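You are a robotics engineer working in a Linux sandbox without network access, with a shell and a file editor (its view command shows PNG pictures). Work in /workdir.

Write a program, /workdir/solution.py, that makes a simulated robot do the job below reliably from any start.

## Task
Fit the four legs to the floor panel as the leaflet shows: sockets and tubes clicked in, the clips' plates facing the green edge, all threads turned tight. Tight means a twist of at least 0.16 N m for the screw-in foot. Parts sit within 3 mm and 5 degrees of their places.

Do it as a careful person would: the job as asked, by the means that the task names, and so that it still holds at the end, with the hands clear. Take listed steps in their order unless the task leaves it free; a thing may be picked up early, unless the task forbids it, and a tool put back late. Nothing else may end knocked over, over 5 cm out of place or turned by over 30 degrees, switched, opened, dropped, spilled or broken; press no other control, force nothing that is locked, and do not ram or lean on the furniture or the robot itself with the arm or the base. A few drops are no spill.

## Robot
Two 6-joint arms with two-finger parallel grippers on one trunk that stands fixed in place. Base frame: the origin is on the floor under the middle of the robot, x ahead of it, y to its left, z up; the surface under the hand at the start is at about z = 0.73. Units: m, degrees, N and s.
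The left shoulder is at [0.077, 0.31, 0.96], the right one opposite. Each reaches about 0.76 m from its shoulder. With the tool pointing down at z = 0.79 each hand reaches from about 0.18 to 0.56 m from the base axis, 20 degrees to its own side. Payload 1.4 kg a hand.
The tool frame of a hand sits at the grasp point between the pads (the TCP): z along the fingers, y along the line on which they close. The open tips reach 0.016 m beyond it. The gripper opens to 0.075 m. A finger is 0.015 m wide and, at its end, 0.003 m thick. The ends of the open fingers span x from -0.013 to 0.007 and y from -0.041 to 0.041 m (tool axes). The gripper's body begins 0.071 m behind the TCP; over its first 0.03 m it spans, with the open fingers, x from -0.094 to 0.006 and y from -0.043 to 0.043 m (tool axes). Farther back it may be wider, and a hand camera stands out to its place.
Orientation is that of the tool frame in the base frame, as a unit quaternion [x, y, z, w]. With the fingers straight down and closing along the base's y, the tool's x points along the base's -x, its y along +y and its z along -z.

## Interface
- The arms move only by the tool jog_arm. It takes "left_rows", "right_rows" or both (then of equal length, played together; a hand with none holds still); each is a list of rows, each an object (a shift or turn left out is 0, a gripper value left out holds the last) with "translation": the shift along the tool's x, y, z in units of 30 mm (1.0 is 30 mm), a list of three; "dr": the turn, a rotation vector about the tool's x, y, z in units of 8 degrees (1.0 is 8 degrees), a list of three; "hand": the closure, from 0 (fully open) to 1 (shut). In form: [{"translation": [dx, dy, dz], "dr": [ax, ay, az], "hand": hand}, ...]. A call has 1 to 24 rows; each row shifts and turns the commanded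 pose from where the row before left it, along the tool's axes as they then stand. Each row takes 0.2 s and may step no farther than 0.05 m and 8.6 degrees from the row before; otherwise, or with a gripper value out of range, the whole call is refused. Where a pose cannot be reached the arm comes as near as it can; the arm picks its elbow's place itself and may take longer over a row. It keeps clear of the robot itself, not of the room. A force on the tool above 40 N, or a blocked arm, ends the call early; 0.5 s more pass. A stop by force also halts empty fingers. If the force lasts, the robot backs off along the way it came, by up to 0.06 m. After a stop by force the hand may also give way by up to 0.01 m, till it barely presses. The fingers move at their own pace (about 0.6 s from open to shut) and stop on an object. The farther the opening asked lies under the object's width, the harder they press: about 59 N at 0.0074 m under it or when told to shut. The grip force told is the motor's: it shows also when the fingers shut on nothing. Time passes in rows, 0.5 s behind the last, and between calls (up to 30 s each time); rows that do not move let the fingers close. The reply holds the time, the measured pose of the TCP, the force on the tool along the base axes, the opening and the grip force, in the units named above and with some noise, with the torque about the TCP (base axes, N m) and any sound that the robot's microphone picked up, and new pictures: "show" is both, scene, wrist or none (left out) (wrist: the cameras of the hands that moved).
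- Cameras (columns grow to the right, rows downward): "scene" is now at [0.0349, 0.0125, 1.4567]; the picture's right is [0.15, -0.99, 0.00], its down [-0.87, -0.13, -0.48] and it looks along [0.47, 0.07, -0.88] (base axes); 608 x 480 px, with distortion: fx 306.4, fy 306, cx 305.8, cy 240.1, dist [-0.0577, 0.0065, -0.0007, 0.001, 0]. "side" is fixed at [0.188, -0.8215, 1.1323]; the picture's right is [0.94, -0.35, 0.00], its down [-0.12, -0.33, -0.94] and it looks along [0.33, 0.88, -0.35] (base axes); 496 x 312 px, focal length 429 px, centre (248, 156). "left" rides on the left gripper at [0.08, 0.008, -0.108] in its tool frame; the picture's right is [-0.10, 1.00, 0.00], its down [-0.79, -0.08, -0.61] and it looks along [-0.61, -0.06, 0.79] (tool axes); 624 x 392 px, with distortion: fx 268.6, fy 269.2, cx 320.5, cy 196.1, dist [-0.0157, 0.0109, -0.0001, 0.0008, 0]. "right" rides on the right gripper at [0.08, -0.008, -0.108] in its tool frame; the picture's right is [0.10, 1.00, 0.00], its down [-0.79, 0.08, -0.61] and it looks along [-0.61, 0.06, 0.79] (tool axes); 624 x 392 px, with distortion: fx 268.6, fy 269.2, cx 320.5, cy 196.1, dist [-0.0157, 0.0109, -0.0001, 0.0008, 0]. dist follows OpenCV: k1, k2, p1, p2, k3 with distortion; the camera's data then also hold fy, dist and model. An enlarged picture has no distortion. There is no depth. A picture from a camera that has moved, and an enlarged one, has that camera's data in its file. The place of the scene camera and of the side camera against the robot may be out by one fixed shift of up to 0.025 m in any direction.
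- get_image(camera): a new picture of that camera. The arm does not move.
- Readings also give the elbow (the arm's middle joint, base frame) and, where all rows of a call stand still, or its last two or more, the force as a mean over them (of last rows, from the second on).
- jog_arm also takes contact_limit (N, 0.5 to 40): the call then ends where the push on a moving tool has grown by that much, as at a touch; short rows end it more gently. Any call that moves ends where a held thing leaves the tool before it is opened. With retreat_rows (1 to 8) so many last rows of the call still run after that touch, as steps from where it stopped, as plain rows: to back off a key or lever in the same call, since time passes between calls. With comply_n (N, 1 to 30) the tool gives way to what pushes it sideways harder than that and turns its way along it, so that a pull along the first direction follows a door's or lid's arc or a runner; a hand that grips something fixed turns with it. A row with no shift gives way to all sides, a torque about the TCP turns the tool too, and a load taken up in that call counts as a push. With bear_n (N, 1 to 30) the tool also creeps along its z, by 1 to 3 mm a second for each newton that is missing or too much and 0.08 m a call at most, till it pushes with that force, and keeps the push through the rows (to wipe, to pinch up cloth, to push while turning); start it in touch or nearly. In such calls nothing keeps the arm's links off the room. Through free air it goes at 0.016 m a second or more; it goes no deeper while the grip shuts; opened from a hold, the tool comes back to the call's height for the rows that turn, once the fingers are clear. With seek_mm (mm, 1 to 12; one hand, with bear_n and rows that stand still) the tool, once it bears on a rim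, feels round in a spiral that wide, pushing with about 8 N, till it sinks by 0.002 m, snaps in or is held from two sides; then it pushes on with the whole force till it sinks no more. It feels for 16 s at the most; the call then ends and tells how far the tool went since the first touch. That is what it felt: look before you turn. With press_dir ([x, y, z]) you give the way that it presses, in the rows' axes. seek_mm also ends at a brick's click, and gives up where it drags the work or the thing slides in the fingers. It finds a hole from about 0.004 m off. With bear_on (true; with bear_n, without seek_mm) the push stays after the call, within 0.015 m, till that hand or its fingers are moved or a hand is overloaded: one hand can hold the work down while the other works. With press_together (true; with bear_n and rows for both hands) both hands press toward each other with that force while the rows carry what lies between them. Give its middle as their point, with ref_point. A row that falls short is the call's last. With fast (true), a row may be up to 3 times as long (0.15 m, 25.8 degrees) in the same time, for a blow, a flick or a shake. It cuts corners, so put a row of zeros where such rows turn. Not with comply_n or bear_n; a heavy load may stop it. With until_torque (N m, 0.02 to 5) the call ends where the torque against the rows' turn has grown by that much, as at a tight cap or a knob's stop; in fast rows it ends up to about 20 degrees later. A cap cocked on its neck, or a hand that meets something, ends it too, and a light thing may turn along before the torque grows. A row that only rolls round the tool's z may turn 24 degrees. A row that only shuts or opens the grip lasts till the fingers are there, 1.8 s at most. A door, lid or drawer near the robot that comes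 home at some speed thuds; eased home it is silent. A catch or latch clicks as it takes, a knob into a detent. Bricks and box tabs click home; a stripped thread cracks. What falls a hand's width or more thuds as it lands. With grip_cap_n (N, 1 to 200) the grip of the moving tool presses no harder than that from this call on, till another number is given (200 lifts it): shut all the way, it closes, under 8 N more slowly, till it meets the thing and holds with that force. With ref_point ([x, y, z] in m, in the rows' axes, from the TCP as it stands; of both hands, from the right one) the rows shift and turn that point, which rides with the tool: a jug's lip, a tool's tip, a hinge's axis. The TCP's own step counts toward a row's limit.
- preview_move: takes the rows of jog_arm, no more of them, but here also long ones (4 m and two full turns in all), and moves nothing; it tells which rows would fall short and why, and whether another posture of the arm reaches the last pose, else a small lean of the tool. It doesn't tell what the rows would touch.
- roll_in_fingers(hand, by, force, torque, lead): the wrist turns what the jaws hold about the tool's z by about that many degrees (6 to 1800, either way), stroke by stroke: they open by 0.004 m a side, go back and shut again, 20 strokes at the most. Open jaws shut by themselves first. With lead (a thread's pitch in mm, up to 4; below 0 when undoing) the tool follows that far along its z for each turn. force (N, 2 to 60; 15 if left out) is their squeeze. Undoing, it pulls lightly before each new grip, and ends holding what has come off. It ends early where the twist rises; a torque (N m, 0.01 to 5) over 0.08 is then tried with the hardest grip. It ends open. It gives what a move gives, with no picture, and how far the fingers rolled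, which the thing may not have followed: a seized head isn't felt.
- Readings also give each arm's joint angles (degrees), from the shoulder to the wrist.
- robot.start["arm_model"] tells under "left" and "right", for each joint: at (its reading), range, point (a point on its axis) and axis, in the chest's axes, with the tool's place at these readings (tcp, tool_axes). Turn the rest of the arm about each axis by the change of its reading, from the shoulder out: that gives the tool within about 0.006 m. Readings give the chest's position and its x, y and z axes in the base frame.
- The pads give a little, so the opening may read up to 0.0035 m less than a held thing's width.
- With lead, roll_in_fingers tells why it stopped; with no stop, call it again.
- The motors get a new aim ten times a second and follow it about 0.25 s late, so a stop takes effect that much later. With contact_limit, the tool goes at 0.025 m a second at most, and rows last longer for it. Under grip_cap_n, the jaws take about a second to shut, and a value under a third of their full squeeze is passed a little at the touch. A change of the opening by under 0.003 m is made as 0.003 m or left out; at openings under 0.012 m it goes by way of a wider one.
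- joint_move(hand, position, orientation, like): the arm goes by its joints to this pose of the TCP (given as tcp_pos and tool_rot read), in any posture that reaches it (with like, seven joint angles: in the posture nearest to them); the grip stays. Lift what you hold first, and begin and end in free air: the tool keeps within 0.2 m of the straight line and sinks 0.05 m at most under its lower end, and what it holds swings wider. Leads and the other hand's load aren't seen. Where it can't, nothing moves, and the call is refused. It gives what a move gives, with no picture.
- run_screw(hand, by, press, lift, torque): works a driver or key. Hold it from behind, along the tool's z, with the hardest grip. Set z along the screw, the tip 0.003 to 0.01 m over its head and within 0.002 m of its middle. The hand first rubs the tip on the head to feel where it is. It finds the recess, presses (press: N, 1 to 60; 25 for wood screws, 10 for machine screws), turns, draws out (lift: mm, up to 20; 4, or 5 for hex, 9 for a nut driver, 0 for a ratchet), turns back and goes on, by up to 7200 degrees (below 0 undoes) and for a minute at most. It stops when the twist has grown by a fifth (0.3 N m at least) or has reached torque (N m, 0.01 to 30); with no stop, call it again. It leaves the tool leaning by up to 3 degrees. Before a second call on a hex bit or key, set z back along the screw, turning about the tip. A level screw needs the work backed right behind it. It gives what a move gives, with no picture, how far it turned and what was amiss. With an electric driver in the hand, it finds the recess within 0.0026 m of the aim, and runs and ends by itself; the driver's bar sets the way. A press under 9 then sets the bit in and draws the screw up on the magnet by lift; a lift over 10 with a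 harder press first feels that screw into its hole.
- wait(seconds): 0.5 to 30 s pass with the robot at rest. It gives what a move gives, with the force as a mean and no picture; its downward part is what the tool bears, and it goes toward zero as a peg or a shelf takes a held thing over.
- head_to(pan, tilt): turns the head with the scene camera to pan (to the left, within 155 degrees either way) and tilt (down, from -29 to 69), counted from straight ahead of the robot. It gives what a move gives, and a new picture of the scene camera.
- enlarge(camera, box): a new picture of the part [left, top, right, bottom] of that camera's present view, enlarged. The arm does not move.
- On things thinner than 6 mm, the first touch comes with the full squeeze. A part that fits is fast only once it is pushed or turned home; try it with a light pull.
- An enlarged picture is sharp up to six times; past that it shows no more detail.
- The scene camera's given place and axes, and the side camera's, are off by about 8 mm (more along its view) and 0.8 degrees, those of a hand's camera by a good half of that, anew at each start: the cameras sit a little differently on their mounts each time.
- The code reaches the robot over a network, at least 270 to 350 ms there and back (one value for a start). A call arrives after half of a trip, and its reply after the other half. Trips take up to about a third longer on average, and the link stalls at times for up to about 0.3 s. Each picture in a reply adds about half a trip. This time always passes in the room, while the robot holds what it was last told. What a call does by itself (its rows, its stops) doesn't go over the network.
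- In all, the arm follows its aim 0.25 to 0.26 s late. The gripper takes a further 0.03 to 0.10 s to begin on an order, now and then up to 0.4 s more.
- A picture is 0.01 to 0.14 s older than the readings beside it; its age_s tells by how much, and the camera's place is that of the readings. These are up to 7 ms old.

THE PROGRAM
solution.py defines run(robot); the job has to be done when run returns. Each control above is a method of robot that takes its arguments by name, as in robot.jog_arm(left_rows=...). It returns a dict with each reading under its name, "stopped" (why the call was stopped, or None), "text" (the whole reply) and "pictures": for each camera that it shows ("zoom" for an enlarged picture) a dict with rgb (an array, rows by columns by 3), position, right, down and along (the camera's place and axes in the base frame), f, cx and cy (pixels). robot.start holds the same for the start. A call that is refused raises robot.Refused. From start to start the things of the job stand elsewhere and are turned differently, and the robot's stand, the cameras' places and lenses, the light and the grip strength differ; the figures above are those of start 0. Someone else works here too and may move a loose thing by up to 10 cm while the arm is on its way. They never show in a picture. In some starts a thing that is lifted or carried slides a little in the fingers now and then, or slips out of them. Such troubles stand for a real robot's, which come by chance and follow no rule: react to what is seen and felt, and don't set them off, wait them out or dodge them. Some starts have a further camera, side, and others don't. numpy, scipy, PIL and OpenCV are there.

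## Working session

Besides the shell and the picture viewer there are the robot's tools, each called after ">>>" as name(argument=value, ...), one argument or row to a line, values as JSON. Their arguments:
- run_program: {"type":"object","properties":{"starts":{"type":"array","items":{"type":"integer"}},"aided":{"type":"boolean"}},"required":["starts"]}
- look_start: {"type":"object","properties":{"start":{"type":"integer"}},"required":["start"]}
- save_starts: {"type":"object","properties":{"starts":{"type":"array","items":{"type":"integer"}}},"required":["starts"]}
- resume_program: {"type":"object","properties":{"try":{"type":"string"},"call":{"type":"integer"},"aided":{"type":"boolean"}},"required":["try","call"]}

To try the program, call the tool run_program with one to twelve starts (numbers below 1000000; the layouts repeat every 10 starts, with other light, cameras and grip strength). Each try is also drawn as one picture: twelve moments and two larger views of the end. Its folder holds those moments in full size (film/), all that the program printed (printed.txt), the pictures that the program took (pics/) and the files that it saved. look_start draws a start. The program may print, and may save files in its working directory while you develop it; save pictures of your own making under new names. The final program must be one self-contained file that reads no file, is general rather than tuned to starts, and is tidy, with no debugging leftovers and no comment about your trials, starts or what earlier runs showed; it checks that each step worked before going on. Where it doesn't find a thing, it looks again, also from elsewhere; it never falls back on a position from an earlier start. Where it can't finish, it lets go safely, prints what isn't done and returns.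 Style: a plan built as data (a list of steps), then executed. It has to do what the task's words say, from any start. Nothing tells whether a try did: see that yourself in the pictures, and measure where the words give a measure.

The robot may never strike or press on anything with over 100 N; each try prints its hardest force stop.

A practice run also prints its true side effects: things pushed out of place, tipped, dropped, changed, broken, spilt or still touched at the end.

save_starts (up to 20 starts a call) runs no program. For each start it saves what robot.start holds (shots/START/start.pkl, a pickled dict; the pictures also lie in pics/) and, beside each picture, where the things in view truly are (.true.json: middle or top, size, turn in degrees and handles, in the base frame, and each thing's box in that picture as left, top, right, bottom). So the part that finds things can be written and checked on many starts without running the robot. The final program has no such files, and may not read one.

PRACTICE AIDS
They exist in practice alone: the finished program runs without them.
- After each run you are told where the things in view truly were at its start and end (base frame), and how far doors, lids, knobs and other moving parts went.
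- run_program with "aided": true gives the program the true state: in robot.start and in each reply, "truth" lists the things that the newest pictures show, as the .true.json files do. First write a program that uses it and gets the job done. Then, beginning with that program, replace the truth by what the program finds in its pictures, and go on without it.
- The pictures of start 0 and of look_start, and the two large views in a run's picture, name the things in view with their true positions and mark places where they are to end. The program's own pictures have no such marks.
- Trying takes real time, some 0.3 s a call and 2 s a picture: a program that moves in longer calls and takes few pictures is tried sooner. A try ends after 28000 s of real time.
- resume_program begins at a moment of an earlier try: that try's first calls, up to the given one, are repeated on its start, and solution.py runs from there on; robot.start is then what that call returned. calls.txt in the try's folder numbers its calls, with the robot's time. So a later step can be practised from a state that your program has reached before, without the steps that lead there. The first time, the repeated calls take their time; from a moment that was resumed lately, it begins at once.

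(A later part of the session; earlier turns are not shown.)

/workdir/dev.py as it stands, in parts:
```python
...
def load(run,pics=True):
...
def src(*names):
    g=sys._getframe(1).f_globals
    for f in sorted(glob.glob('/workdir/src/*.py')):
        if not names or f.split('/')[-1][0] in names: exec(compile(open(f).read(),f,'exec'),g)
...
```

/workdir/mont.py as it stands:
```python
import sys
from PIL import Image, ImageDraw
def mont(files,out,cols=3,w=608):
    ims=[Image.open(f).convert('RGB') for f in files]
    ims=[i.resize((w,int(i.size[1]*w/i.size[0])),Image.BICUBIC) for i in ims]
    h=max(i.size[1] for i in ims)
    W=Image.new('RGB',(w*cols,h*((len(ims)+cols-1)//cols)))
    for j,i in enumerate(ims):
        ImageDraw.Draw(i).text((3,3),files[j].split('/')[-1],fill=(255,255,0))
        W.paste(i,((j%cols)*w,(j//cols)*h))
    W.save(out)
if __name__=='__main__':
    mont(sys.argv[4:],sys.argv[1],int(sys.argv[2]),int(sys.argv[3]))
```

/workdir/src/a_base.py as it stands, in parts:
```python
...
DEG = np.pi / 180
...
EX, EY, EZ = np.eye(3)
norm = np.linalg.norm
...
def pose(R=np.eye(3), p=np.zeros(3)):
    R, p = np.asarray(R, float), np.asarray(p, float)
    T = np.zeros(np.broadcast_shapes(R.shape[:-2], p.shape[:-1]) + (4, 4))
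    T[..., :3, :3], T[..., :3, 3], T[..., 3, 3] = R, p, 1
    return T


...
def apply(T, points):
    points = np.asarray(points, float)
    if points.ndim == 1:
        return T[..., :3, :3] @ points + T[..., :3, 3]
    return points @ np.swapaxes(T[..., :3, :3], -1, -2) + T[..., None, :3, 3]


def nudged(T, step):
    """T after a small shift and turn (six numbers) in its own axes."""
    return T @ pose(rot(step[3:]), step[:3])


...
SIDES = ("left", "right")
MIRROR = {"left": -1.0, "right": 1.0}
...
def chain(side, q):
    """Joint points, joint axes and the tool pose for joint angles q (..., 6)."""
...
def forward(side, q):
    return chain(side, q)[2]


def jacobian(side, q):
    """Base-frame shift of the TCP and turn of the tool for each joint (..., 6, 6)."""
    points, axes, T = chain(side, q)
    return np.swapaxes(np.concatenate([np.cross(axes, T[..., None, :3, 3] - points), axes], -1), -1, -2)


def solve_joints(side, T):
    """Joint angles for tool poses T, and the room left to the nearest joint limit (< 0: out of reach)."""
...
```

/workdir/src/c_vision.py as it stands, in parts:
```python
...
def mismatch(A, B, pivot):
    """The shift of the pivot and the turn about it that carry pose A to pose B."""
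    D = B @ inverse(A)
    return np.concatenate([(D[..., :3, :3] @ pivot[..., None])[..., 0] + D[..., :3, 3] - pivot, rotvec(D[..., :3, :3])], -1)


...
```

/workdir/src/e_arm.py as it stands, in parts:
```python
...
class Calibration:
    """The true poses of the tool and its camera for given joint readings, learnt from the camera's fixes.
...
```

```bash
cd /workdir; cat exp/dbg.py exp/opt.py mk.sh; cat exp/common.py | head -70; cat runs/016_start4/printed.txt | tail -20; ls runs/016_start4/dbg | tr '\n' ' '
```

```text
PANELS={0:(.476,.11),1:(.476,-.04),2:(.526,.06),3:(.476,.11),4:(.426,.06),5:(.426,.01),6:(.476,.11),7:(.476,-.09),8:(.476,.01),9:(.426,.11)}
ORIGIN=np.array([PANELS[START%10][0]-.001,PANELS[START%10][1],0])
KINDS={'leg socket':'socket','leg tube':'tube','plinth clip':'clip','screw-in foot':'foot'}
G=globals(); REC=None; LOG=None; LAST={}; RESUME=None; STOP_AFTER=None; CELL=None
def six(d): return '(%s|%s)'%(' '.join('%.1f'%x for x in d[:3]*1e3),' '.join('%.1f'%x for x in d[3:]/DEG))
def mm(p): return '('+' '.join('%.1f'%(x*1e3) for x in p)+')'
def dg(p): return '('+' '.join('%.1f'%(x/DEG) for x in p)+')'
def log(*a): print('%4d %4.0f'%(REC.n,REC.t),*a,file=LOG,flush=True)
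def overlay(view,shape,T,im=None):
    if im is None:
        im=(255*np.minimum(view.rgb/255.,1)**.6).astype(np.uint8); im[view.hidden>0]=im[view.hidden>0]*[1,.8,1]
    P,t,K=shape.edges(apply(inverse(T),view.eye)); uv=view.project(apply(T,P)); ok=view.shows(uv)
    for (u,v),k in zip(uv[ok],K[ok]): cv2.circle(im,(int(u*8),int(v*8)),6,[(255,0,0),(0,255,0),(255,255,0),(255,0,255)][k],-1,cv2.LINE_AA,3)
    return im
def dump(name,im): os.makedirs('dbg',exist_ok=True); cv2.imwrite('dbg/%04d_%s.jpg'%(REC.n,name),im[...,::-1],[cv2.IMWRITE_JPEG_QUALITY,88])
def vs_truth(kind,T):
    t=[t for t in REC.truth or [] if KINDS.get(t['name'])==kind]
    if not t: return ''
    m=apply(T,SHAPES[kind].middle); t=min(t,key=lambda t:norm(np.array(t['centre'])-ORIGIN-m))
    return 'ERR%s tilt %.1f/%s'%(mm(m-t['centre']+ORIGIN),angle(T[:3,2],EZ)/DEG,t.get('tilt'))+(' yaw %.1f/%s'%(np.arctan2(T[1,0],T[0,0])/DEG,t['yaw']+90) if kind=='clip' else '')
def hook(owner,name):
    def deco(f):
        old=G[name] if owner is None else getattr(owner,name)
        def new(*a,**k): return f(old,*a,**k)
        G.__setitem__(name,new) if owner is None else setattr(owner,name,new)
    return deco
@hook(None,'fit')
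def _(old,shape,view,*a,**k):
    r=old(shape,view,*a,**k); LAST.setdefault('fits',[]).append((view,r)); LAST['fits']=LAST['fits'][-60:]; return r
@hook(None,'locate_camera')
def _(old,view,*a,**k):
    r=old(view,*a,**k); LAST['loc']=(view,r); LAST['nloc']=LAST.get('nloc',0)+1; return r
@hook(Cell,'fix')
def _(old,c,arm,leg=None):
    LAST['nloc']=0; c.wrist_view(arm); before=arm.model.camera(arm.q); ok=old(c,arm,leg); v,(panel,cov,e1,e2)=LAST['loc']
    log('    fix',arm.side[0],'OK' if ok else 'FAILED','x%d'%LAST['nloc'],'%.2f/%d %.2f/%d'%(e1.support,len(e1.hit),e2.support,len(e2.hit)),'surprise',six(mismatch(before,v.camera,arm.tool[:3,3])),'sd',mm(np.sqrt(np.diag(cov)[:3])),'panel',mm(panel[:2,3]),'%.1f'%(np.arctan2(panel[1,0],panel[0,0])/DEG))
    if not ok or LAST['nloc']>1: dump('fix',overlay(v,PANEL_EDGES,panel,overlay(v,FIXTURE_EDGES,np.eye(4))))
    return ok
@hook(Cell,'fix_mount')
def _(old,c,arm):
    ok=old(c,arm); log('    mount',ok,'%.2f'%max(r.edges.support for v,r in LAST['fits'][-3:]),six(arm.model.x[12:])); return ok
def shares(e): return 'sup %.2f/%d o%.2f c%.2f'%(e.support,len(e.hit),e.share(OUTLINE),e.share(CREASE,STRIPE))
@hook(Cell,'sight')
def _(old,c,arm,part):
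    LAST['fits']=[]; before=part.pose; ok=old(c,arm,part); v,r=LAST['fits'][0]
    log('    sight',part.kind,ok,' / '.join(shares(r.edges) for v,r in LAST['fits']),'moved',six(mismatch(before,part.pose,part.middle)),vs_truth(part.kind,part.pose))
    REC.note('sight',kind=part.kind,before=before,pose=part.pose,camera=v.camera,hidden=np.packbits(v.hidden))
    dump('sight',overlay(v,part.shape,r.pose if part.pose is before else part.pose)); return ok
@hook(Cell,'look_in_hand')
def _(old,c,arm):
    LAST['fits']=[]; before=arm.grip; part=arm.held
    try: return old(c,arm)
    finally:
        if LAST['fits']:
            v,r=next(((v,r) for v,r in LAST['fits'] if r.pose is arm.grip),LAST['fits'][0])
            log('    hand',part.kind,'x%d'%len(LAST['fits']),shares(r.edges),'moved',six(mismatch(before,arm.grip,PAD)),'sd',six(np.sqrt(np.diag(r.covariance))),'w',arm.width,vs_truth(part.kind,arm.tool@arm.grip))
            REC.note('hand',kind=part.kind,before=before,pose=arm.grip,camera=v.camera,hidden=np.packbits(v.hidden)); dump('hand',overlay(v,part.shape,r.pose))
@hook(Arm,'settle')
def _(old,arm,*a,**k):
    n=REC.n; e=old(arm,*a,**k)
    if 'above' in k or e>2*MM: log('    settle %.1f in %d'%(e*1e3,REC.n-n))
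    return e
@hook(Arm,'bear')
def _(old,arm,T,point,force):
    old(arm,T,point,force); log('    bear %.0f'%force,'off',mm(apply(arm.tool,point)-apply(T,point)),'turn %.1f'%(norm(between(T,arm.tool)[3:])/DEG),'F',arm.reply[arm.side+'_wrist_force'],arm.reply.get('heard',''))
@hook(Arm,'push')
def _(old,arm,point,forces):
    old(arm,point,forces)
    if arm.reply.get('heard'): log('    push %.0f'%max(forces),arm.reply.get('heard',''))
    LAST['push']=max(LAST.get('push',0),max(forces))
@hook(None,'press_home')
def _(old,arm):
    LAST['push']=0
    try: old(arm)
    finally: log('  pressed',arm.held.kind,'to %.0f'%LAST['push'],'clicked',arm.clicked,'firmest %.0f'%firmest_push(arm.side,arm.q))
@hook(Arm,'grasp')
def _(old,arm,opening,force=200):
    off=between(arm.wanted,arm.tool); old(arm,opening,force)
    if opening==0 and force==200: log('    shut w',arm.width,'off',six(off))
@hook(Arm,'send')
def _(old,arm,*a,**k):
    old(arm,*a,**k)
    if 'screw' in LAST and arm.opening==0 and len(a)==1:
        f=sys._getframe(3).f_locals
        if 'along' in f: LAST['screw'].append('%d:%.2f'%((f['foot'].turned+f['step'])/DEG,(STIFFNESS*(arm.goal-arm.q))@f['along']))
    W=np.r_[arm.reply[arm.side+'_wrist_force'],arm.reply[arm.side+'_torque']]
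    LAST.setdefault('aimerr',[]).append(arm.q-jacobian(arm.side,arm.q).T@W/STIFFNESS-arm.aim)
    if arm.reply.get('heard') and 'snap' not in str(arm.reply['heard']): log('    HEARD',arm.reply['heard'])
@hook(None,'screw_in')
def _(old,*a,**k):
    LAST['screw']=[]
    try: old(*a,**k)
    finally: log('  twists',' '.join(LAST.pop('screw')))
@hook(None,'plan_strokes')
def _(old,*a):
    r=old(*a); log('  strokes',r[0].side,'lean %d'%round(r[1].lean/DEG),'%d'%round((r[2]-r[3])/DEG)); return r
@hook(None,'take')
def _(old,c,arm,part,grasp):
    log('  take',part.kind,mm(part.middle),'t%d'%round(angle(part.pose[:3,2],EZ)/DEG),arm.side,'h%d lean %d'%(round(apply(grasp.tool,PAD)[2]*1e3),round(grasp.lean/DEG)))
    ok=old(c,arm,part,grasp)
    if not ok: log('  REPLAN')
    return ok
@hook(None,'carry_out')
def _(old,c,m,leg):
    log('  move cost %.0f'%m.cost,'to leg' if m.place is None else 'to '+mm(m.place[:3,3])+' t%d'%round(angle(m.place[:3,2],EZ)/DEG)); return old(c,m,leg)
@hook(Cell,'head_view')
def _(old,c,pan,tilt):
    try: v=old(c,pan,tilt); LAST['head']=v.copy(); return v
    finally:
        v,(panel,cov,e1,e2)=LAST['loc']; log('    head',pan,tilt,'%.2f/%d %.2f/%d'%(e1.support,len(e1.hit),e2.support,len(e2.hit)),'panel',mm(panel[:2,3]),'%.1f'%(np.arctan2(panel[1,0],panel[0,0])/DEG))
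@hook(Finder,'seated')
def _(old,f,kind,seat):
    g=old(f,kind,seat); log('    seated',kind,mm(seat[:2,3]),'%.2f'%g.score,six(mismatch(seat,g.pose,seat[:3,3]))); return g
@hook(Finder,'search')
def _(old,f):
    gs=old(f); log('    found',' '.join('%s%.2f'%(g.kind[0],g.score) for g in gs)); return gs
@hook(Cell,'search')
def _(old,c,view):
    v=view.copy(); old(c,view); im=overlay(v,PANEL_EDGES,c.bench.panel)
    for p in c.bench.parts: im=overlay(v,p.shape,p.pose,im)
    dump('search',cv2.resize(im,None,fx=min(1,1500/im.shape[1]),fy=min(1,1500/im.shape[1]),interpolation=cv2.INTER_AREA)); log('    missing',{k:c.bench.missing(k) for k in SEATS if c.bench.missing(k)})
@hook(None,'recover')
def _(old,c):
    e=sys.exc_info()[1]
    if e is not None: log('TROUBLE',repr(e),' < '.join(f.name for f in traceback.extract_tb(e.__traceback__)[::-1] if f.name not in('_','new')))
    old(c)
@hook(None,'clear_hand')
def _(old,c,arm):
    try: old(c,arm)
    except Exception as e: log('TROUBLE in clear_hand',repr(e)); raise
class Enough(BaseException): pass
def plain(c):
    parts=c.bench.parts
    return {'n':REC.n,'parts':[dict(vars(p)) for p in parts],'bench':dict(vars(c.bench),parts=None),'head':c.head_frame,'random':c.random,
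      'arms':{s:(dict(vars(a),robot=None,model=None,picture=None,reply=dict(a.reply,pictures={}),held=parts.index(a.held) if a.held in parts else None),dict(vars(a.model))) for s,a in c.arms.items()}}
def restore(run,n):
    d=pickle.load(open('/workdir/runs/%s/ck/%d.pkl'%(run,n),'rb')); REC.n=n
    c=Cell.__new__(Cell); c.robot=REC; c.arms={}; parts=[Part(**p) for p in d['parts']]; c.head_frame=d['head']; c.random=d['random']
    for s,(a,m) in d['arms'].items():
        A=Arm.__new__(Arm); A.__dict__.update(a); A.robot=REC; A.model=Calibration.__new__(Calibration); A.model.__dict__.update(m); A.held=None if a['held'] is None else parts[a['held']]; c.arms[s]=A
    c.bench=Bench.__new__(Bench); c.bench.__dict__.update(d['bench']); c.bench.parts=parts
    return c
@hook(None,'make_plan')
def _(old):
    plan=old()
    def wrapped(i,step,action):
        def f(c,*a,**k):
            if STOP_AFTER is not None and i>STOP_AFTER: raise Enough()
            if c.bench and i: os.makedirs('ck',exist_ok=True); pickle.dump(plain(c),open('ck/%d.pkl'%REC.n,'wb'))
            log('STEP',i,step.text,'cpu %.0f'%time.process_time()); action(c,*a,**k)
        return f
    for i,step in enumerate(plan): step.action=wrapped(i,step,step.action)
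    if RESUME: plan[0].passed=True; plan[5].passed=CELL.bench.on_leg('tube',0) is not None
    return plan
_run=run
def run(robot):
    global REC,LOG,CELL,Cell
    REC=Rec(robot); LOG=open('log.txt','w')
    if RESUME:
        CELL=restore(*RESUME); Real=Cell; Cell=lambda robot:CELL
    try: _run(REC)
    except Enough: pass
    except Exception: log('CRASH',traceback.format_exc()); raise
    finally:
        e=np.array(LAST.get('aimerr',[np.zeros(6)])); log('END cpu %.0f'%time.process_time(),'aimerr',dg(e.mean(0)),dg(e.std(0))); print('calls',REC.n,'time %.0f'%REC.t,'cpu %.0f'%time.process_time())
STOP_AFTER=6
#!/bin/bash
# mk.sh expfile... : build solution.py from src + dev helpers
cd /workdir; cat src/*.py exp/common.py exp/dbg.py "$@" > solution.py; python -m py_compile solution.py
import pickle, time, os, sys, traceback, re
np.set_printoptions(precision=4,suppress=True,linewidth=200)
START=int(os.getcwd().split('start')[-1]) if 'start' in os.getcwd() else 0
class Rec:
    """dev recorder"""
    def __init__(s, robot):
        s._r=robot; s.Refused=robot.Refused; s.start=robot.start; s.f=open('log.pkl','wb'); s.n=0; s.t=0; s.truth=None; s.last=None; s.pics={}
        s._save('start',{},robot.start)
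    def _save(s,name,k,r):
        r=dict(r); s.t=r.get('time',s.t); s.last=r
        if r.get('truth') and r.get('pictures'): s.truth=r['truth']
        if not r.get('stopped'): r.pop('text',None)
        r['pictures']={c:dict(p,rgb=cv2.imencode('.jpg',p['rgb'],[cv2.IMWRITE_JPEG_QUALITY,95])[1]) for c,p in r.get('pictures',{}).items()}
        pickle.dump((s.n,name,k,r),s.f); s.f.flush()
    def note(s,tag,**k):
        pickle.dump((s.n,'note',{'tag':tag},dict(k,pictures={})),s.f); s.f.flush()
    def __getattr__(s,name):
        def f(**k):
            s.n+=1
            r=getattr(s._r,name)(**k); s._save(name,k,r); return r
        return f
While trying to click in the tube of leg 1: the right arm cannot reach that far.
While trying to click in the tube of leg 1: the right arm cannot reach that far.
While clearing the right hand: the right arm cannot reach that far.
While clearing the right hand: the right arm cannot reach that far.
While clearing the right hand: the right arm stopped: row 4 (row 4: joint 4 at its end (1 is at the shoulder); short by 0.016 m and 2.0 degrees).
While trying to click in the tube of leg 1: a tube is no longer where it was.
Not done: click in the tube of leg 2; click in the tube of leg 3; click in the tube of leg 4; slide a clip onto leg 3, its plate toward the green edge; slide a clip onto leg 4, its plate toward the green edge; screw in the foot of leg 1 till it is tight; screw in the foot of leg 2 till it is tight; screw in the foot of leg 3 till it is tight; screw in the foot of leg 4 till it is tight; park the hands and inspect the work.
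calls 355 time 619 cpu 103
0012_search.jpg 0023_sight.jpg 0030_hand.jpg 0037_hand.jpg 0047_hand.jpg 0052_hand.jpg 0062_sight.jpg 0069_hand.jpg 0076_hand.jpg 0090_sight.jpg 0099_hand.jpg 0105_hand.jpg 0114_sight.jpg 0123_hand.jpg 0127_hand.jpg 0142_sight.jpg 0152_hand.jpg 0154_hand.jpg 0170_search.jpg 0183_search.jpg 0196_search.jpg 0199_sight.jpg 0208_hand.jpg 0219_sight.jpg 0228_fix.jpg 0228_hand.jpg 0235_fix.jpg 0235_hand.jpg 0249_search.jpg 0262_search.jpg 0275_search.jpg 0278_search.jpg 0278_sight.jpg 0291_search.jpg 0304_search.jpg 0317_search.jpg 0320_sight.jpg 0330_hand.jpg 0337_hand.jpg 
```

```bash
cd /workdir; cat pl.py
```

```text
from dev import *
import time,types
t0=time.time(); src('a','b','c','d','e','g'); print('load %.1f'%(time.time()-t0),{k:len(v) for k,v in GRASPS.items()})
LAY=pickle.load(open('data/layouts.pkl','rb'))
def fake(s,parts=None):
    base=shift(-PANELS[s][0]+.001,-PANELS[s][1],0); arms={}
    for side in SIDES:
        a=Arm.__new__(Arm); a.side=side; a.model=Calibration(side,base,np.eye(4)); a.held=None; a.width=OPEN; arms[side]=a
    b=Bench(base); b.parts=[Part(k,T) for k,T in (parts or LAY[s])]
    return types.SimpleNamespace(arms=arms,bench=b,random=np.random.default_rng(0))
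def simulate(c,verbose=True):
    ok=True; total=0
    for kind,legs in(('socket',(0,1,2,3)),('tube',(0,1,2,3)),('clip',(2,3)),('foot',(0,1,2,3))):
        out=[]
        if kind=='tube':
            for i in range(4):
                t=time.time(); m=plan_making_room(c)
                if not m: break
                out.append('ROOM %s %s->%s [%.0fs]'%(m.part.kind,(m.part.middle*1e3).round(),(m.place[:3,3]*1e3).round(),time.time()-t)); m.part.pose=m.place; total+=1
        for leg in legs:
            txt=''
            for i in range(5):
                t=time.time()
                try: m=plan_next(c,kind,leg,0.)
                except Trouble as e: txt+=' FAIL %s'%[(p.middle*1e3).round() for p in c.bench.loose(kind)]; ok=False; break
                total+=1; dt=time.time()-t
                txt+=('%.0f:'%m.cost if i==0 else '>')+('' if m.part.kind==kind else '('+m.part.kind+')')+'%s%d/%d'%(m.arm.side[0].upper(),round(apply(m.grasp.tool,PAD)[2]*1e3),round(m.grasp.lean/DEG))+('[%.0fs]'%dt if dt>2 else '')
                if m.place is None:
                    m.part.pose,m.part.state,m.part.leg=c.bench.seat(kind,leg),'fitted',leg
                    if kind=='foot':
                        try: a,g,h,l=plan_strokes(c,m.part); txt+=' ~%s%d:%d'%(a.side[0].upper(),round(g.lean/DEG),round((h-l)/DEG))
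                        except Trouble: txt+=' NOSTROKE'; ok=False
                    break
                m.part.pose=m.place; txt+='@t%d'%round(angle(m.place[:3,2],EZ)/DEG)
            out.append(txt)
        if verbose: print('   ',kind[0],' | '.join(out))
    return ok,total
if __name__=='__main__':
    for s in map(int,sys.argv[1]):
        t=time.time(); print(s,simulate(fake(s)),'%.0fs'%(time.time()-t))
```

```bash
cd /workdir; cat dev.py; cat > t.py <<'E'
from dev import *
L=load('016_start4')
for n,name,k,r in L:
    if name=='jog_arm' and n in (148,149,150,226,227,228,229,230,231,232,233,234,235,236,237):
        print(n,len(k.get('right_rows',[])),r['time'],r['right_joint angles'],r['right_tcp_pos'],r['right_wrist_force'],r['stopped'],[v for kk,v in r.items() if 'reach' in kk])
E
python t.py; python mont.py v/a.png 2 620 runs/016_start4/dbg/0228_fix.jpg runs/016_start4/dbg/0235_fix.jpg runs/016_start4/dbg/0142_sight.jpg runs/016_start4/dbg/0278_sight.jpg
```

```text
import pickle, glob, json, numpy as np, cv2, sys
np.set_printoptions(precision=4,suppress=True,linewidth=200)
def load(run,pics=True):
    if not run.startswith('runs/'): run='runs/'+run
    f=open(run+'/log.pkl','rb'); out=[]
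    while True:
        try: n,name,k,r=pickle.load(f)
        except Exception: break
        if pics:
            for p in r['pictures'].values(): p['rgb']=cv2.imdecode(p['rgb'],1)
        out.append((n,name,k,r))
    return out
def dec(p):
    return dict(p,rgb=cv2.imdecode(p['rgb'],1)) if p['rgb'].ndim<3 else p
def save(name,rgb): cv2.imwrite('v/'+name+'.png',np.ascontiguousarray(rgb[...,::-1]) if rgb.ndim==3 else rgb)
def grid(ims,cols,w=None):
    ims=[np.dstack([i]*3) if i.ndim==2 else i for i in ims]
    if w: ims=[cv2.resize(i,(w,int(i.shape[0]*w/i.shape[1])),interpolation=cv2.INTER_AREA if i.shape[1]>w else cv2.INTER_CUBIC) for i in ims]
    h=max(i.shape[0] for i in ims); w=max(i.shape[1] for i in ims)
    W=np.zeros((h*((len(ims)+cols-1)//cols),w*cols,3),np.uint8)
    for j,i in enumerate(ims): W[(j//cols)*h:(j//cols)*h+i.shape[0],(j%cols)*w:(j%cols)*w+i.shape[1]]=i
    return W
PANELS={0:(.476,.11),1:(.476,-.04),2:(.526,.06),3:(.476,.11),4:(.426,.06),5:(.426,.01),6:(.476,.11),7:(.476,-.09),8:(.476,.01),9:(.426,.11)}
def truth(s):
    th={}
    for f in glob.glob(f'/workdir/shots/{s%20}/pics/*.true.json'):
        for t in json.load(open(f))['things']: th[(t['name'],tuple(t['centre']))]=t
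    return [t for k,t in sorted(th.items())]
def src(*names):
    g=sys._getframe(1).f_globals
    for f in sorted(glob.glob('/workdir/src/*.py')):
        if not names or f.split('/')[-1][0] in names: exec(compile(open(f).read(),f,'exec'),g)
def draw(view,shape,T,im=None,col=None):
    g=sys._getframe(1).f_globals
    if im is None: im=(255*np.minimum(view.rgb/255.,1)**.6).astype(np.uint8)
    P,t,K=shape.edges(g['apply'](g['inverse'](T),view.eye)); uv=view.project(g['apply'](T,P)); ok=view.shows(uv)
    for (u,v),k in zip(uv[ok],K[ok]): cv2.circle(im,(int(u*8),int(v*8)),6,col or [(255,0,0),(0,255,0),(255,255,0),(255,0,255)][k],-1,cv2.LINE_AA,3)
    return im
def scene_views(run):
    g=sys._getframe(1).f_globals; View=g['View']
    L=load(run,False); S=[dec(r['pictures']['scene']) for n,nm,k,r in L if nm=='head_to'][-1]
    v=View(S,g['stated_camera'](S)); O=g['search_board'](v); v.camera=g['inverse'](O)@v.camera
    g['locate_camera']([v],np.array([0,0,.75]),g['spread'](.02,2),(5,3,2))
    Z=[View(dec(r['pictures']['zoom']),v.camera) for n,nm,k,r in L if nm=='enlarge' and k['camera']=='scene']
    r=g['locate_camera'](Z,np.array([0,0,.75]),g['spread'](.005,.5),(6,3,2)); v.camera=Z[0].camera
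    return v,Z,O,r,g['stated_camera'](S)
RUNS={0:'004_start0',1:'004_start1',2:'004_start2',**{s:f'005_start{s}' for s in range(3,10)}}
148 3 273.6 [20.1, 33.4, 0.0, 96.8, 36.8, 89.9, 2.8] [0.4369, -0.1596, 0.824] [2.0, 1.2, -0.4] None []
149 4 275.2 [19.9, 30.3, 0.0, 92.8, 44.1, 89.9, 2.7] [0.4369, -0.1612, 0.8603] [0.6, -0.1, -3.0] None []
150 8 277.6 [19.8, 28.5, 0.0, 88.6, 50.7, 89.9, 2.7] [0.4351, -0.1625, 0.8898] [0.8, 0.0, -3.8] None []
226 4 400.7 [-3.3, 28.7, 0.0, 90.1, 49.7, 89.4, -1.0] [0.4548, -0.3216, 0.882] [0.6, 0.5, -2.6] None []
227 13 404.1 [30.8, 68.4, 0.0, 19.2, 79.3, 88.6, 2.8] [0.5027, -0.0288, 0.8829] [-4.6, -1.8, 0.3] None []
229 2 406.0 [29.9, 70.9, 0.0, 18.1, 79.5, 88.4, 2.8] [0.5059, -0.0361, 0.8667] [-3.6, -1.6, 1.0] None []
230 3 407.4 [30.0, 71.0, 0.0, 16.9, 79.8, 88.5, 2.8] [0.5079, -0.0345, 0.8706] [2.1, 1.3, -2.3] None []
231 3 408.9 [30.1, 69.0, 0.0, 21.0, 77.9, 88.7, 2.8] [0.5059, -0.0348, 0.87] [6.4, 3.5, 0.0] None []
232 3 410.3 [30.1, 68.6, 0.0, 19.9, 78.0, 88.9, 2.8] [0.5094, -0.0333, 0.8787] [-1.4, -0.8, -1.6] None []
233 3 411.7 [30.1, 66.3, 0.0, 24.9, 75.2, 88.8, 2.8] [0.5088, -0.0339, 0.877] [6.8, 3.5, 0.7] None []
234 2 412.9 [30.1, 66.1, 0.0, 25.8, 74.9, 88.8, 2.8] [0.507, -0.0345, 0.8745] [2.2, 1.0, -0.9] None []
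236 12 415.2 [30.1, 64.9, 0.0, 29.5, 72.9, 88.8, 2.8] [0.5052, -0.0356, 0.8685] [-7.1, -5.5, -1.8] stopped in row 2 (right hand): the force on the tool changed by as much as was asked; the commanded pose now lies on the row's line, as far along as the tool got []
237 3 416.8 [30.1, 65.5, 0.0, 29.0, 73.9, 88.8, 2.8] [0.5023, -0.0376, 0.866] [3.2, 2.0, 1.2] None []
```

View /workdir/v/a.png

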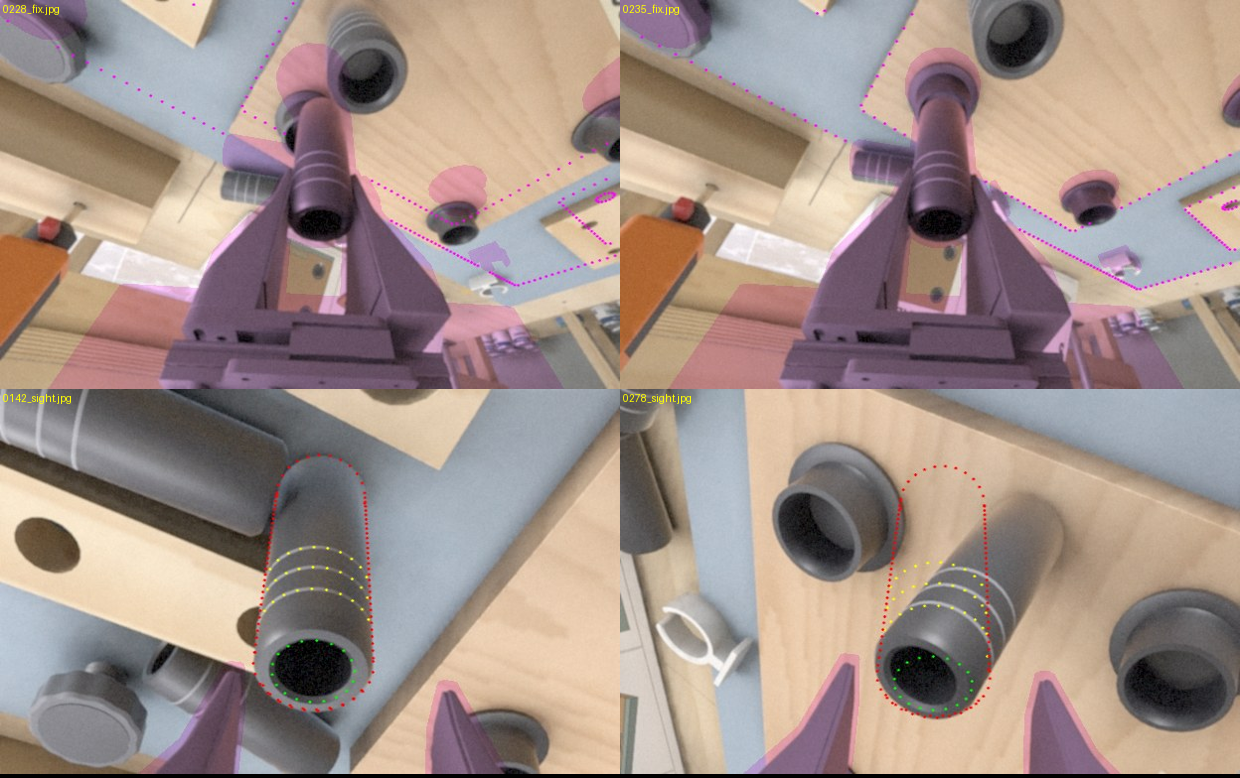

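View /workdir/runs/016_start4/dbg/0170_search.jpg

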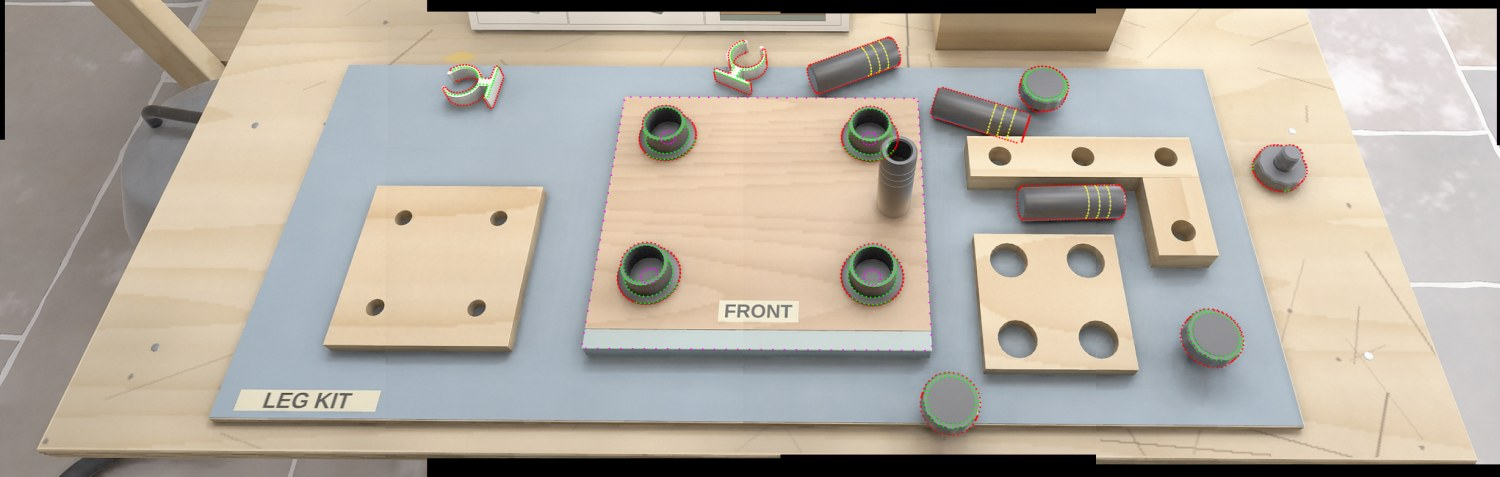

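```bash
cd /workdir; export OMP_NUM_THREADS=1 OPENBLAS_NUM_THREADS=1; ls runs/016_start4/ck; cat > cal5.py <<'E'
from dev import *
src('a','b','c','d','e')
from scipy.optimize import least_squares
import os
def grav(side,q):
    pts,axes,T=chain(side,q)
    coms=[(pts[...,1,:]+pts[...,2,:])/2,(pts[...,2,:]+pts[...,3,:])/2,pts[...,4,:],apply(T,np.array([-.03,0,-.10]))]
    m=[1.2,1.0,.6,.9]; first=[1,2,3,5]
    tau=np.zeros(q.shape)
    for c,mm_,f in zip(coms,m,first):
        for j in range(f+1): tau[...,j]+=np.sum(np.cross(c-pts[...,j,:],-EZ*9.81*mm_)*axes[...,j,:],-1)
    return tau
for run in sys.argv[1:]:
  n=max(int(f[:-4]) for f in os.listdir(f'runs/{run}/ck')); d=pickle.load(open(f'runs/{run}/ck/{n}.pkl','rb'))
  for side in SIDES:
    m=d['arms'][side][1]; F=m['fixes']; q,cams,piv,W=[np.array(c) for c in zip(*F)]
    def cam(q,x,mode):
        qq=q+x[6:12]
        if mode>=1: qq=qq+grav(side,q)*x[18:24]
        if mode>=2: qq=qq+(q-np.array([0,.5,1.5,1,0,0]))*x[24:30]
        return nudged(m['base'],x[:6])@forward(side,qq)@nudged(m['mount'],x[12:18])
    P=np.r_[Calibration.PRIOR[:18],np.array([.1,.3,.3,.6,.6,.6])*DEG,[.01]*6]
    for mode in (0,1,2):
        def solve(k):
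            def err(x):
                lens,w=m['mount_fix']
                return np.r_[x/P,w@mismatch(nudged(m['mount'],x[12:18]),lens,np.zeros(3)),(W[k]@mismatch(cam(q[k],x,mode),cams[k],piv[k])[...,None]).ravel()]
            r=least_squares(err,np.zeros(30),x_scale=P); return r.x,2*r.cost
        x,c=solve(np.arange(len(q)))
        pred=[norm(mismatch(cam(q[i],solve(np.arange(i))[0],mode),cams[i],piv[i])[:3])*1e3 for i in range(4,len(q))]
        print(run,side,mode,len(q),'chi2 %.0f'%c,'pred',np.round(pred,1),(x[18:24]/DEG).round(2),x[24:30].round(3))
E
python cal5.py 016_start4
```

```text
112.pkl
139.pkl
196.pkl
21.pkl
275.pkl
317.pkl
60.pkl
88.pkl
016_start4 left 0 18 chi2 66 pred [1.1 3.6 3.1 2.4 2.4 3.6 2.3 1.8 4.3 1.8 2.3 0.7 2.9 1.6] [0. 0. 0. 0. 0. 0.] [0. 0. 0. 0. 0. 0.]
016_start4 left 1 18 chi2 46 pred [2.2 5.7 2.6 2.4 2.2 2.8 1.7 2.1 3.8 2.3 3.  0.8 1.8 0.9] [-0.    0.06 -0.04  0.68  0.34 -0.02] [0. 0. 0. 0. 0. 0.]
016_start4 left 2 18 chi2 44 pred [2.9 4.9 2.3 2.6 2.2 2.6 1.7 2.2 3.3 2.4 3.  1.9 1.8 0.9] [ 0.    0.05  0.04  0.49  0.29 -0.02] [-0.001  0.004  0.002 -0.006 -0.004  0.002]
016_start4 right 0 11 chi2 39 pred [1.7 0.8 1.4 2.2 2.2 8.  1.2] [0. 0. 0. 0. 0. 0.] [0. 0. 0. 0. 0. 0.]
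016_start4 right 1 11 chi2 29 pred [1.8 1.1 1.9 1.4 2.4 7.4 0.9] [ 0.    0.12 -0.01  0.34  0.04  0.03] [0. 0. 0. 0. 0. 0.]
016_start4 right 2 11 chi2 23 pred [1.6 1.1 1.7 2.4 2.  6.4 1.6] [ 0.    0.04 -0.04  0.32  0.09  0.02] [-0.007  0.002 -0.006 -0.003  0.002  0.   ]
```

```bash
cd /workdir; cat > t.py <<'E'
from dev import *
src('a')
L=load('016_start4',False)
def Q(r,side):
    j, m = np.radians(r[f"{side}_joint angles"]), MIRROR[side]
    q = np.array([m * j[0], j[1], j[3], j[4], m * (j[5] - np.pi / 2), m * j[6]])
    miss = r[f"{side}_tcp_pos"] - forward(side, q)[:3, 3]
    q[:3] += np.linalg.lstsq(jacobian(side, q)[:3, :3], miss, rcond=0.02)[0]
    return q
side='left'; T=None; lastq=None; lasta=None
for n,name,k,r in L:
    if name=='joint_move' and k['hand']==side: T=pose(Rotation.from_quat(k['orientation']).as_matrix(),k['position'])
    if name=='jog_arm' and side+'_rows' in k:
        for row in k[side+'_rows']: T=nudged(T,np.r_[np.array(row['translation'])*.03,np.array(row['dr'])*8*DEG])
        a=solve_joints(side,T)[0]; q=Q(r,side)
        if 30<=n<=44 or 69<=n<=82: print(n,len(k[side+'_rows']),'da',((a-lasta)/DEG).round(2),'dq',((q-lastq)/DEG).round(2),'lag',((a-q)/DEG).round(2),'p',(np.array(r[side+'_tcp_pos'])*1e3).round(1))
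        lastq,lasta=q,a
E
python t.py
```

```text
31 2 da [-0.77  0.15  4.14 -4.62 -1.95 -0.67] dq [-0.28  0.54  2.13 -2.2  -0.8  -0.5 ] lag [-0.41  1.2   0.39 -1.09 -0.63 -0.55] p [506.3 -44.8 800.6]
32 3 da [ 0.41 -3.37  1.01 -1.3   1.35  0.55] dq [ 0.12 -0.21 -0.04 -0.6   0.3   0.1 ] lag [-0.12 -1.96  1.43 -1.79  0.43 -0.1 ] p [509.1 -46.5 803.3]
33 3 da [ 0.12  1.69 -1.31  0.3   0.32  0.1 ] dq [ 0.08  0.07 -0.82 -0.1   0.3   0.  ] lag [-0.08 -0.33  0.94 -1.4   0.45  0.  ] p [512.1 -49.  807.1]
34 3 da [ 0.08 -1.78  1.55 -0.78  0.19  0.  ] dq [ 0.04 -0.12  1.03 -0.8   0.    0.  ] lag [-0.04 -1.99  1.47 -1.37  0.64  0.  ] p [511.6 -48.1 803.5]
35 3 da [-0.62  1.7  -1.24  1.11 -1.84 -0.  ] dq [-0.24  0.16  0.51 -0.3  -0.6   0.  ] lag [-0.42 -0.45 -0.29  0.04 -0.6   0.  ] p [510.  -47.7 799.6]
36 2 da [0. 0. 0. 0. 0. 0.] dq [0. 0. 0. 0. 0. 0.] lag [-0.42 -0.45 -0.29  0.04 -0.6   0.  ] p [510.  -47.7 799.6]
38 3 da [ 0.41  0.16 -1.39  1.35  1.75  0.  ] dq [ 0.16 -0.2  -0.8   0.8   0.7   0.  ] lag [-0.18 -0.1  -0.88  0.59  0.45  0.  ] p [510.4 -48.5 804.9]
39 3 da [-0.58 -0.19  1.07 -1.85 -1.73 -0.  ] dq [-0.19  0.08 -0.17  0.1  -0.6   0.  ] lag [-0.56 -0.37  0.36 -1.36 -0.68  0.  ] p [510.4 -48.7 805. ]
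40 3 da [ 0.51  0.08 -0.17  0.03  1.62 -0.  ] dq [ 0.09 -0.02  0.07 -0.5   0.5   0.  ] lag [-0.14 -0.27  0.12 -0.84  0.44 -0.  ] p [511.5 -50.3 805.3]
41 3 da [ 0.09 -0.02  0.07  1.77  0.22 -0.  ] dq [ 0.05 -0.01  0.75 -0.2   0.3   0.  ] lag [-0.1  -0.29 -0.56  1.13  0.36 -0.  ] p [509.3 -49.  801.5]
42 3 da [-0.68 -0.01 -1.04  0.27 -1.88 -0.  ] dq [-0.38  0.03 -0.29  0.7  -0.8   0.  ] lag [-0.4  -0.32 -1.31  0.69 -0.72 -0.  ] p [507.1 -49.1 802.2]
43 6 da [ 0.36  2.34  1.39 -0.85  0.6   0.  ] dq [-0.01  0.2   0.47 -0.2   0.    0.  ] lag [-0.03  1.82 -0.39  0.05 -0.12 -0.  ] p [505.6 -48.  798. ]
44 4 da [ 0.38  2.04  2.66 -1.85 -0.61 -0.63] dq [ 0.14  0.12  0.1  -0.1  -0.1  -0.2 ] lag [ 0.22  3.73  2.17 -1.7  -0.63 -0.43] p [506.2 -46.6 796.4]
70 2 da [ 0.55  0.2   5.02 -5.44  0.37  0.16] dq [ 0.6   0.79  2.99 -3.7   0.    0.  ] lag [ 0.41  0.49  1.98 -1.64  0.38  0.66] p [508.5 157.4 798.7]
71 3 da [-0.45 -3.84  0.93 -1.27 -1.18 -0.66] dq [-0.17 -0.63  0.77 -1.4  -0.4  -0.1 ] lag [ 0.12 -2.72  2.14 -1.51 -0.4   0.1 ] p [512.2 155.9 799.9]
72 3 da [-0.17 -0.29  0.24 -0.19  0.3  -0.1 ] dq [-0.02 -0.03  0.    0.    0.    0.  ] lag [-0.02 -2.99  2.38 -1.7  -0.1   0.  ] p [512.2 155.7 800.1]
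73 3 da [-0.02  2.46 -2.28  2.71 -0.63  0.  ] dq [-0.    0.09  0.    0.8  -0.4   0.  ] lag [-0.04 -0.62  0.1   0.2  -0.33  0.  ] p [509.1 157.9 799.9]
74 3 da [-0.   -2.75  2.3  -2.88  0.93  0.  ] dq [-0.12 -0.77  0.23 -1.2   0.1   0.  ] lag [ 0.08 -2.6   2.16 -1.48  0.5   0.  ] p [514.5 154.8 804.4]
75 2 da [0. 0. 0. 0. 0. 0.] dq [ 0.   -0.05  0.1  -0.1   0.    0.  ] lag [ 0.07 -2.55  2.06 -1.38  0.5   0.  ] p [514.6 154.8 804.4]
77 3 da [-0.11  2.01 -1.97  2.21  0.43  0.  ] dq [-0.02 -0.01 -0.38  1.1   0.4   0.  ] lag [-0.02 -0.53  0.48 -0.27  0.53  0.  ] p [511.5 154.4 806.5]
78 3 da [-0.02  2.39 -0.38 -1.65 -0.53  0.  ] dq [-0.02  0.49 -0.16 -1.5  -0.1   0.  ] lag [-0.02  1.37  0.25 -0.42  0.09  0.  ] p [517.  152.7 802.4]
79 3 da [-0.02 -1.93 -0.16  1.8   0.48  0.  ] dq [-0.02 -0.13  0.06  0.8   0.1   0.  ] lag [-0.02 -0.43  0.04  0.58  0.47  0.  ] p [513.7 153.3 803.6]
80 3 da [-0.02 -0.13  0.06  0.07 -0.47  0.  ] dq [0.03 0.   0.02 0.   0.   0.  ] lag [-0.08 -0.57  0.08  0.66 -0.    0.  ] p [513.7 153.6 803.5]
81 3 da [ 0.03  0.    0.02  0.09  0.   -0.  ] dq [-0.    0.01  0.08  0.    0.    0.  ] lag [-0.04 -0.58  0.02  0.74 -0.    0.  ] p [513.3 153.7 803.1]
82 6 da [-0.    3.06  0.08 -1.02 -0.    0.  ] dq [ 0.02  1.21  0.82 -0.7  -0.1   0.  ] lag [-0.06  1.27 -0.72  0.42  0.1   0.  ] p [509.2 155.5 790. ]
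```

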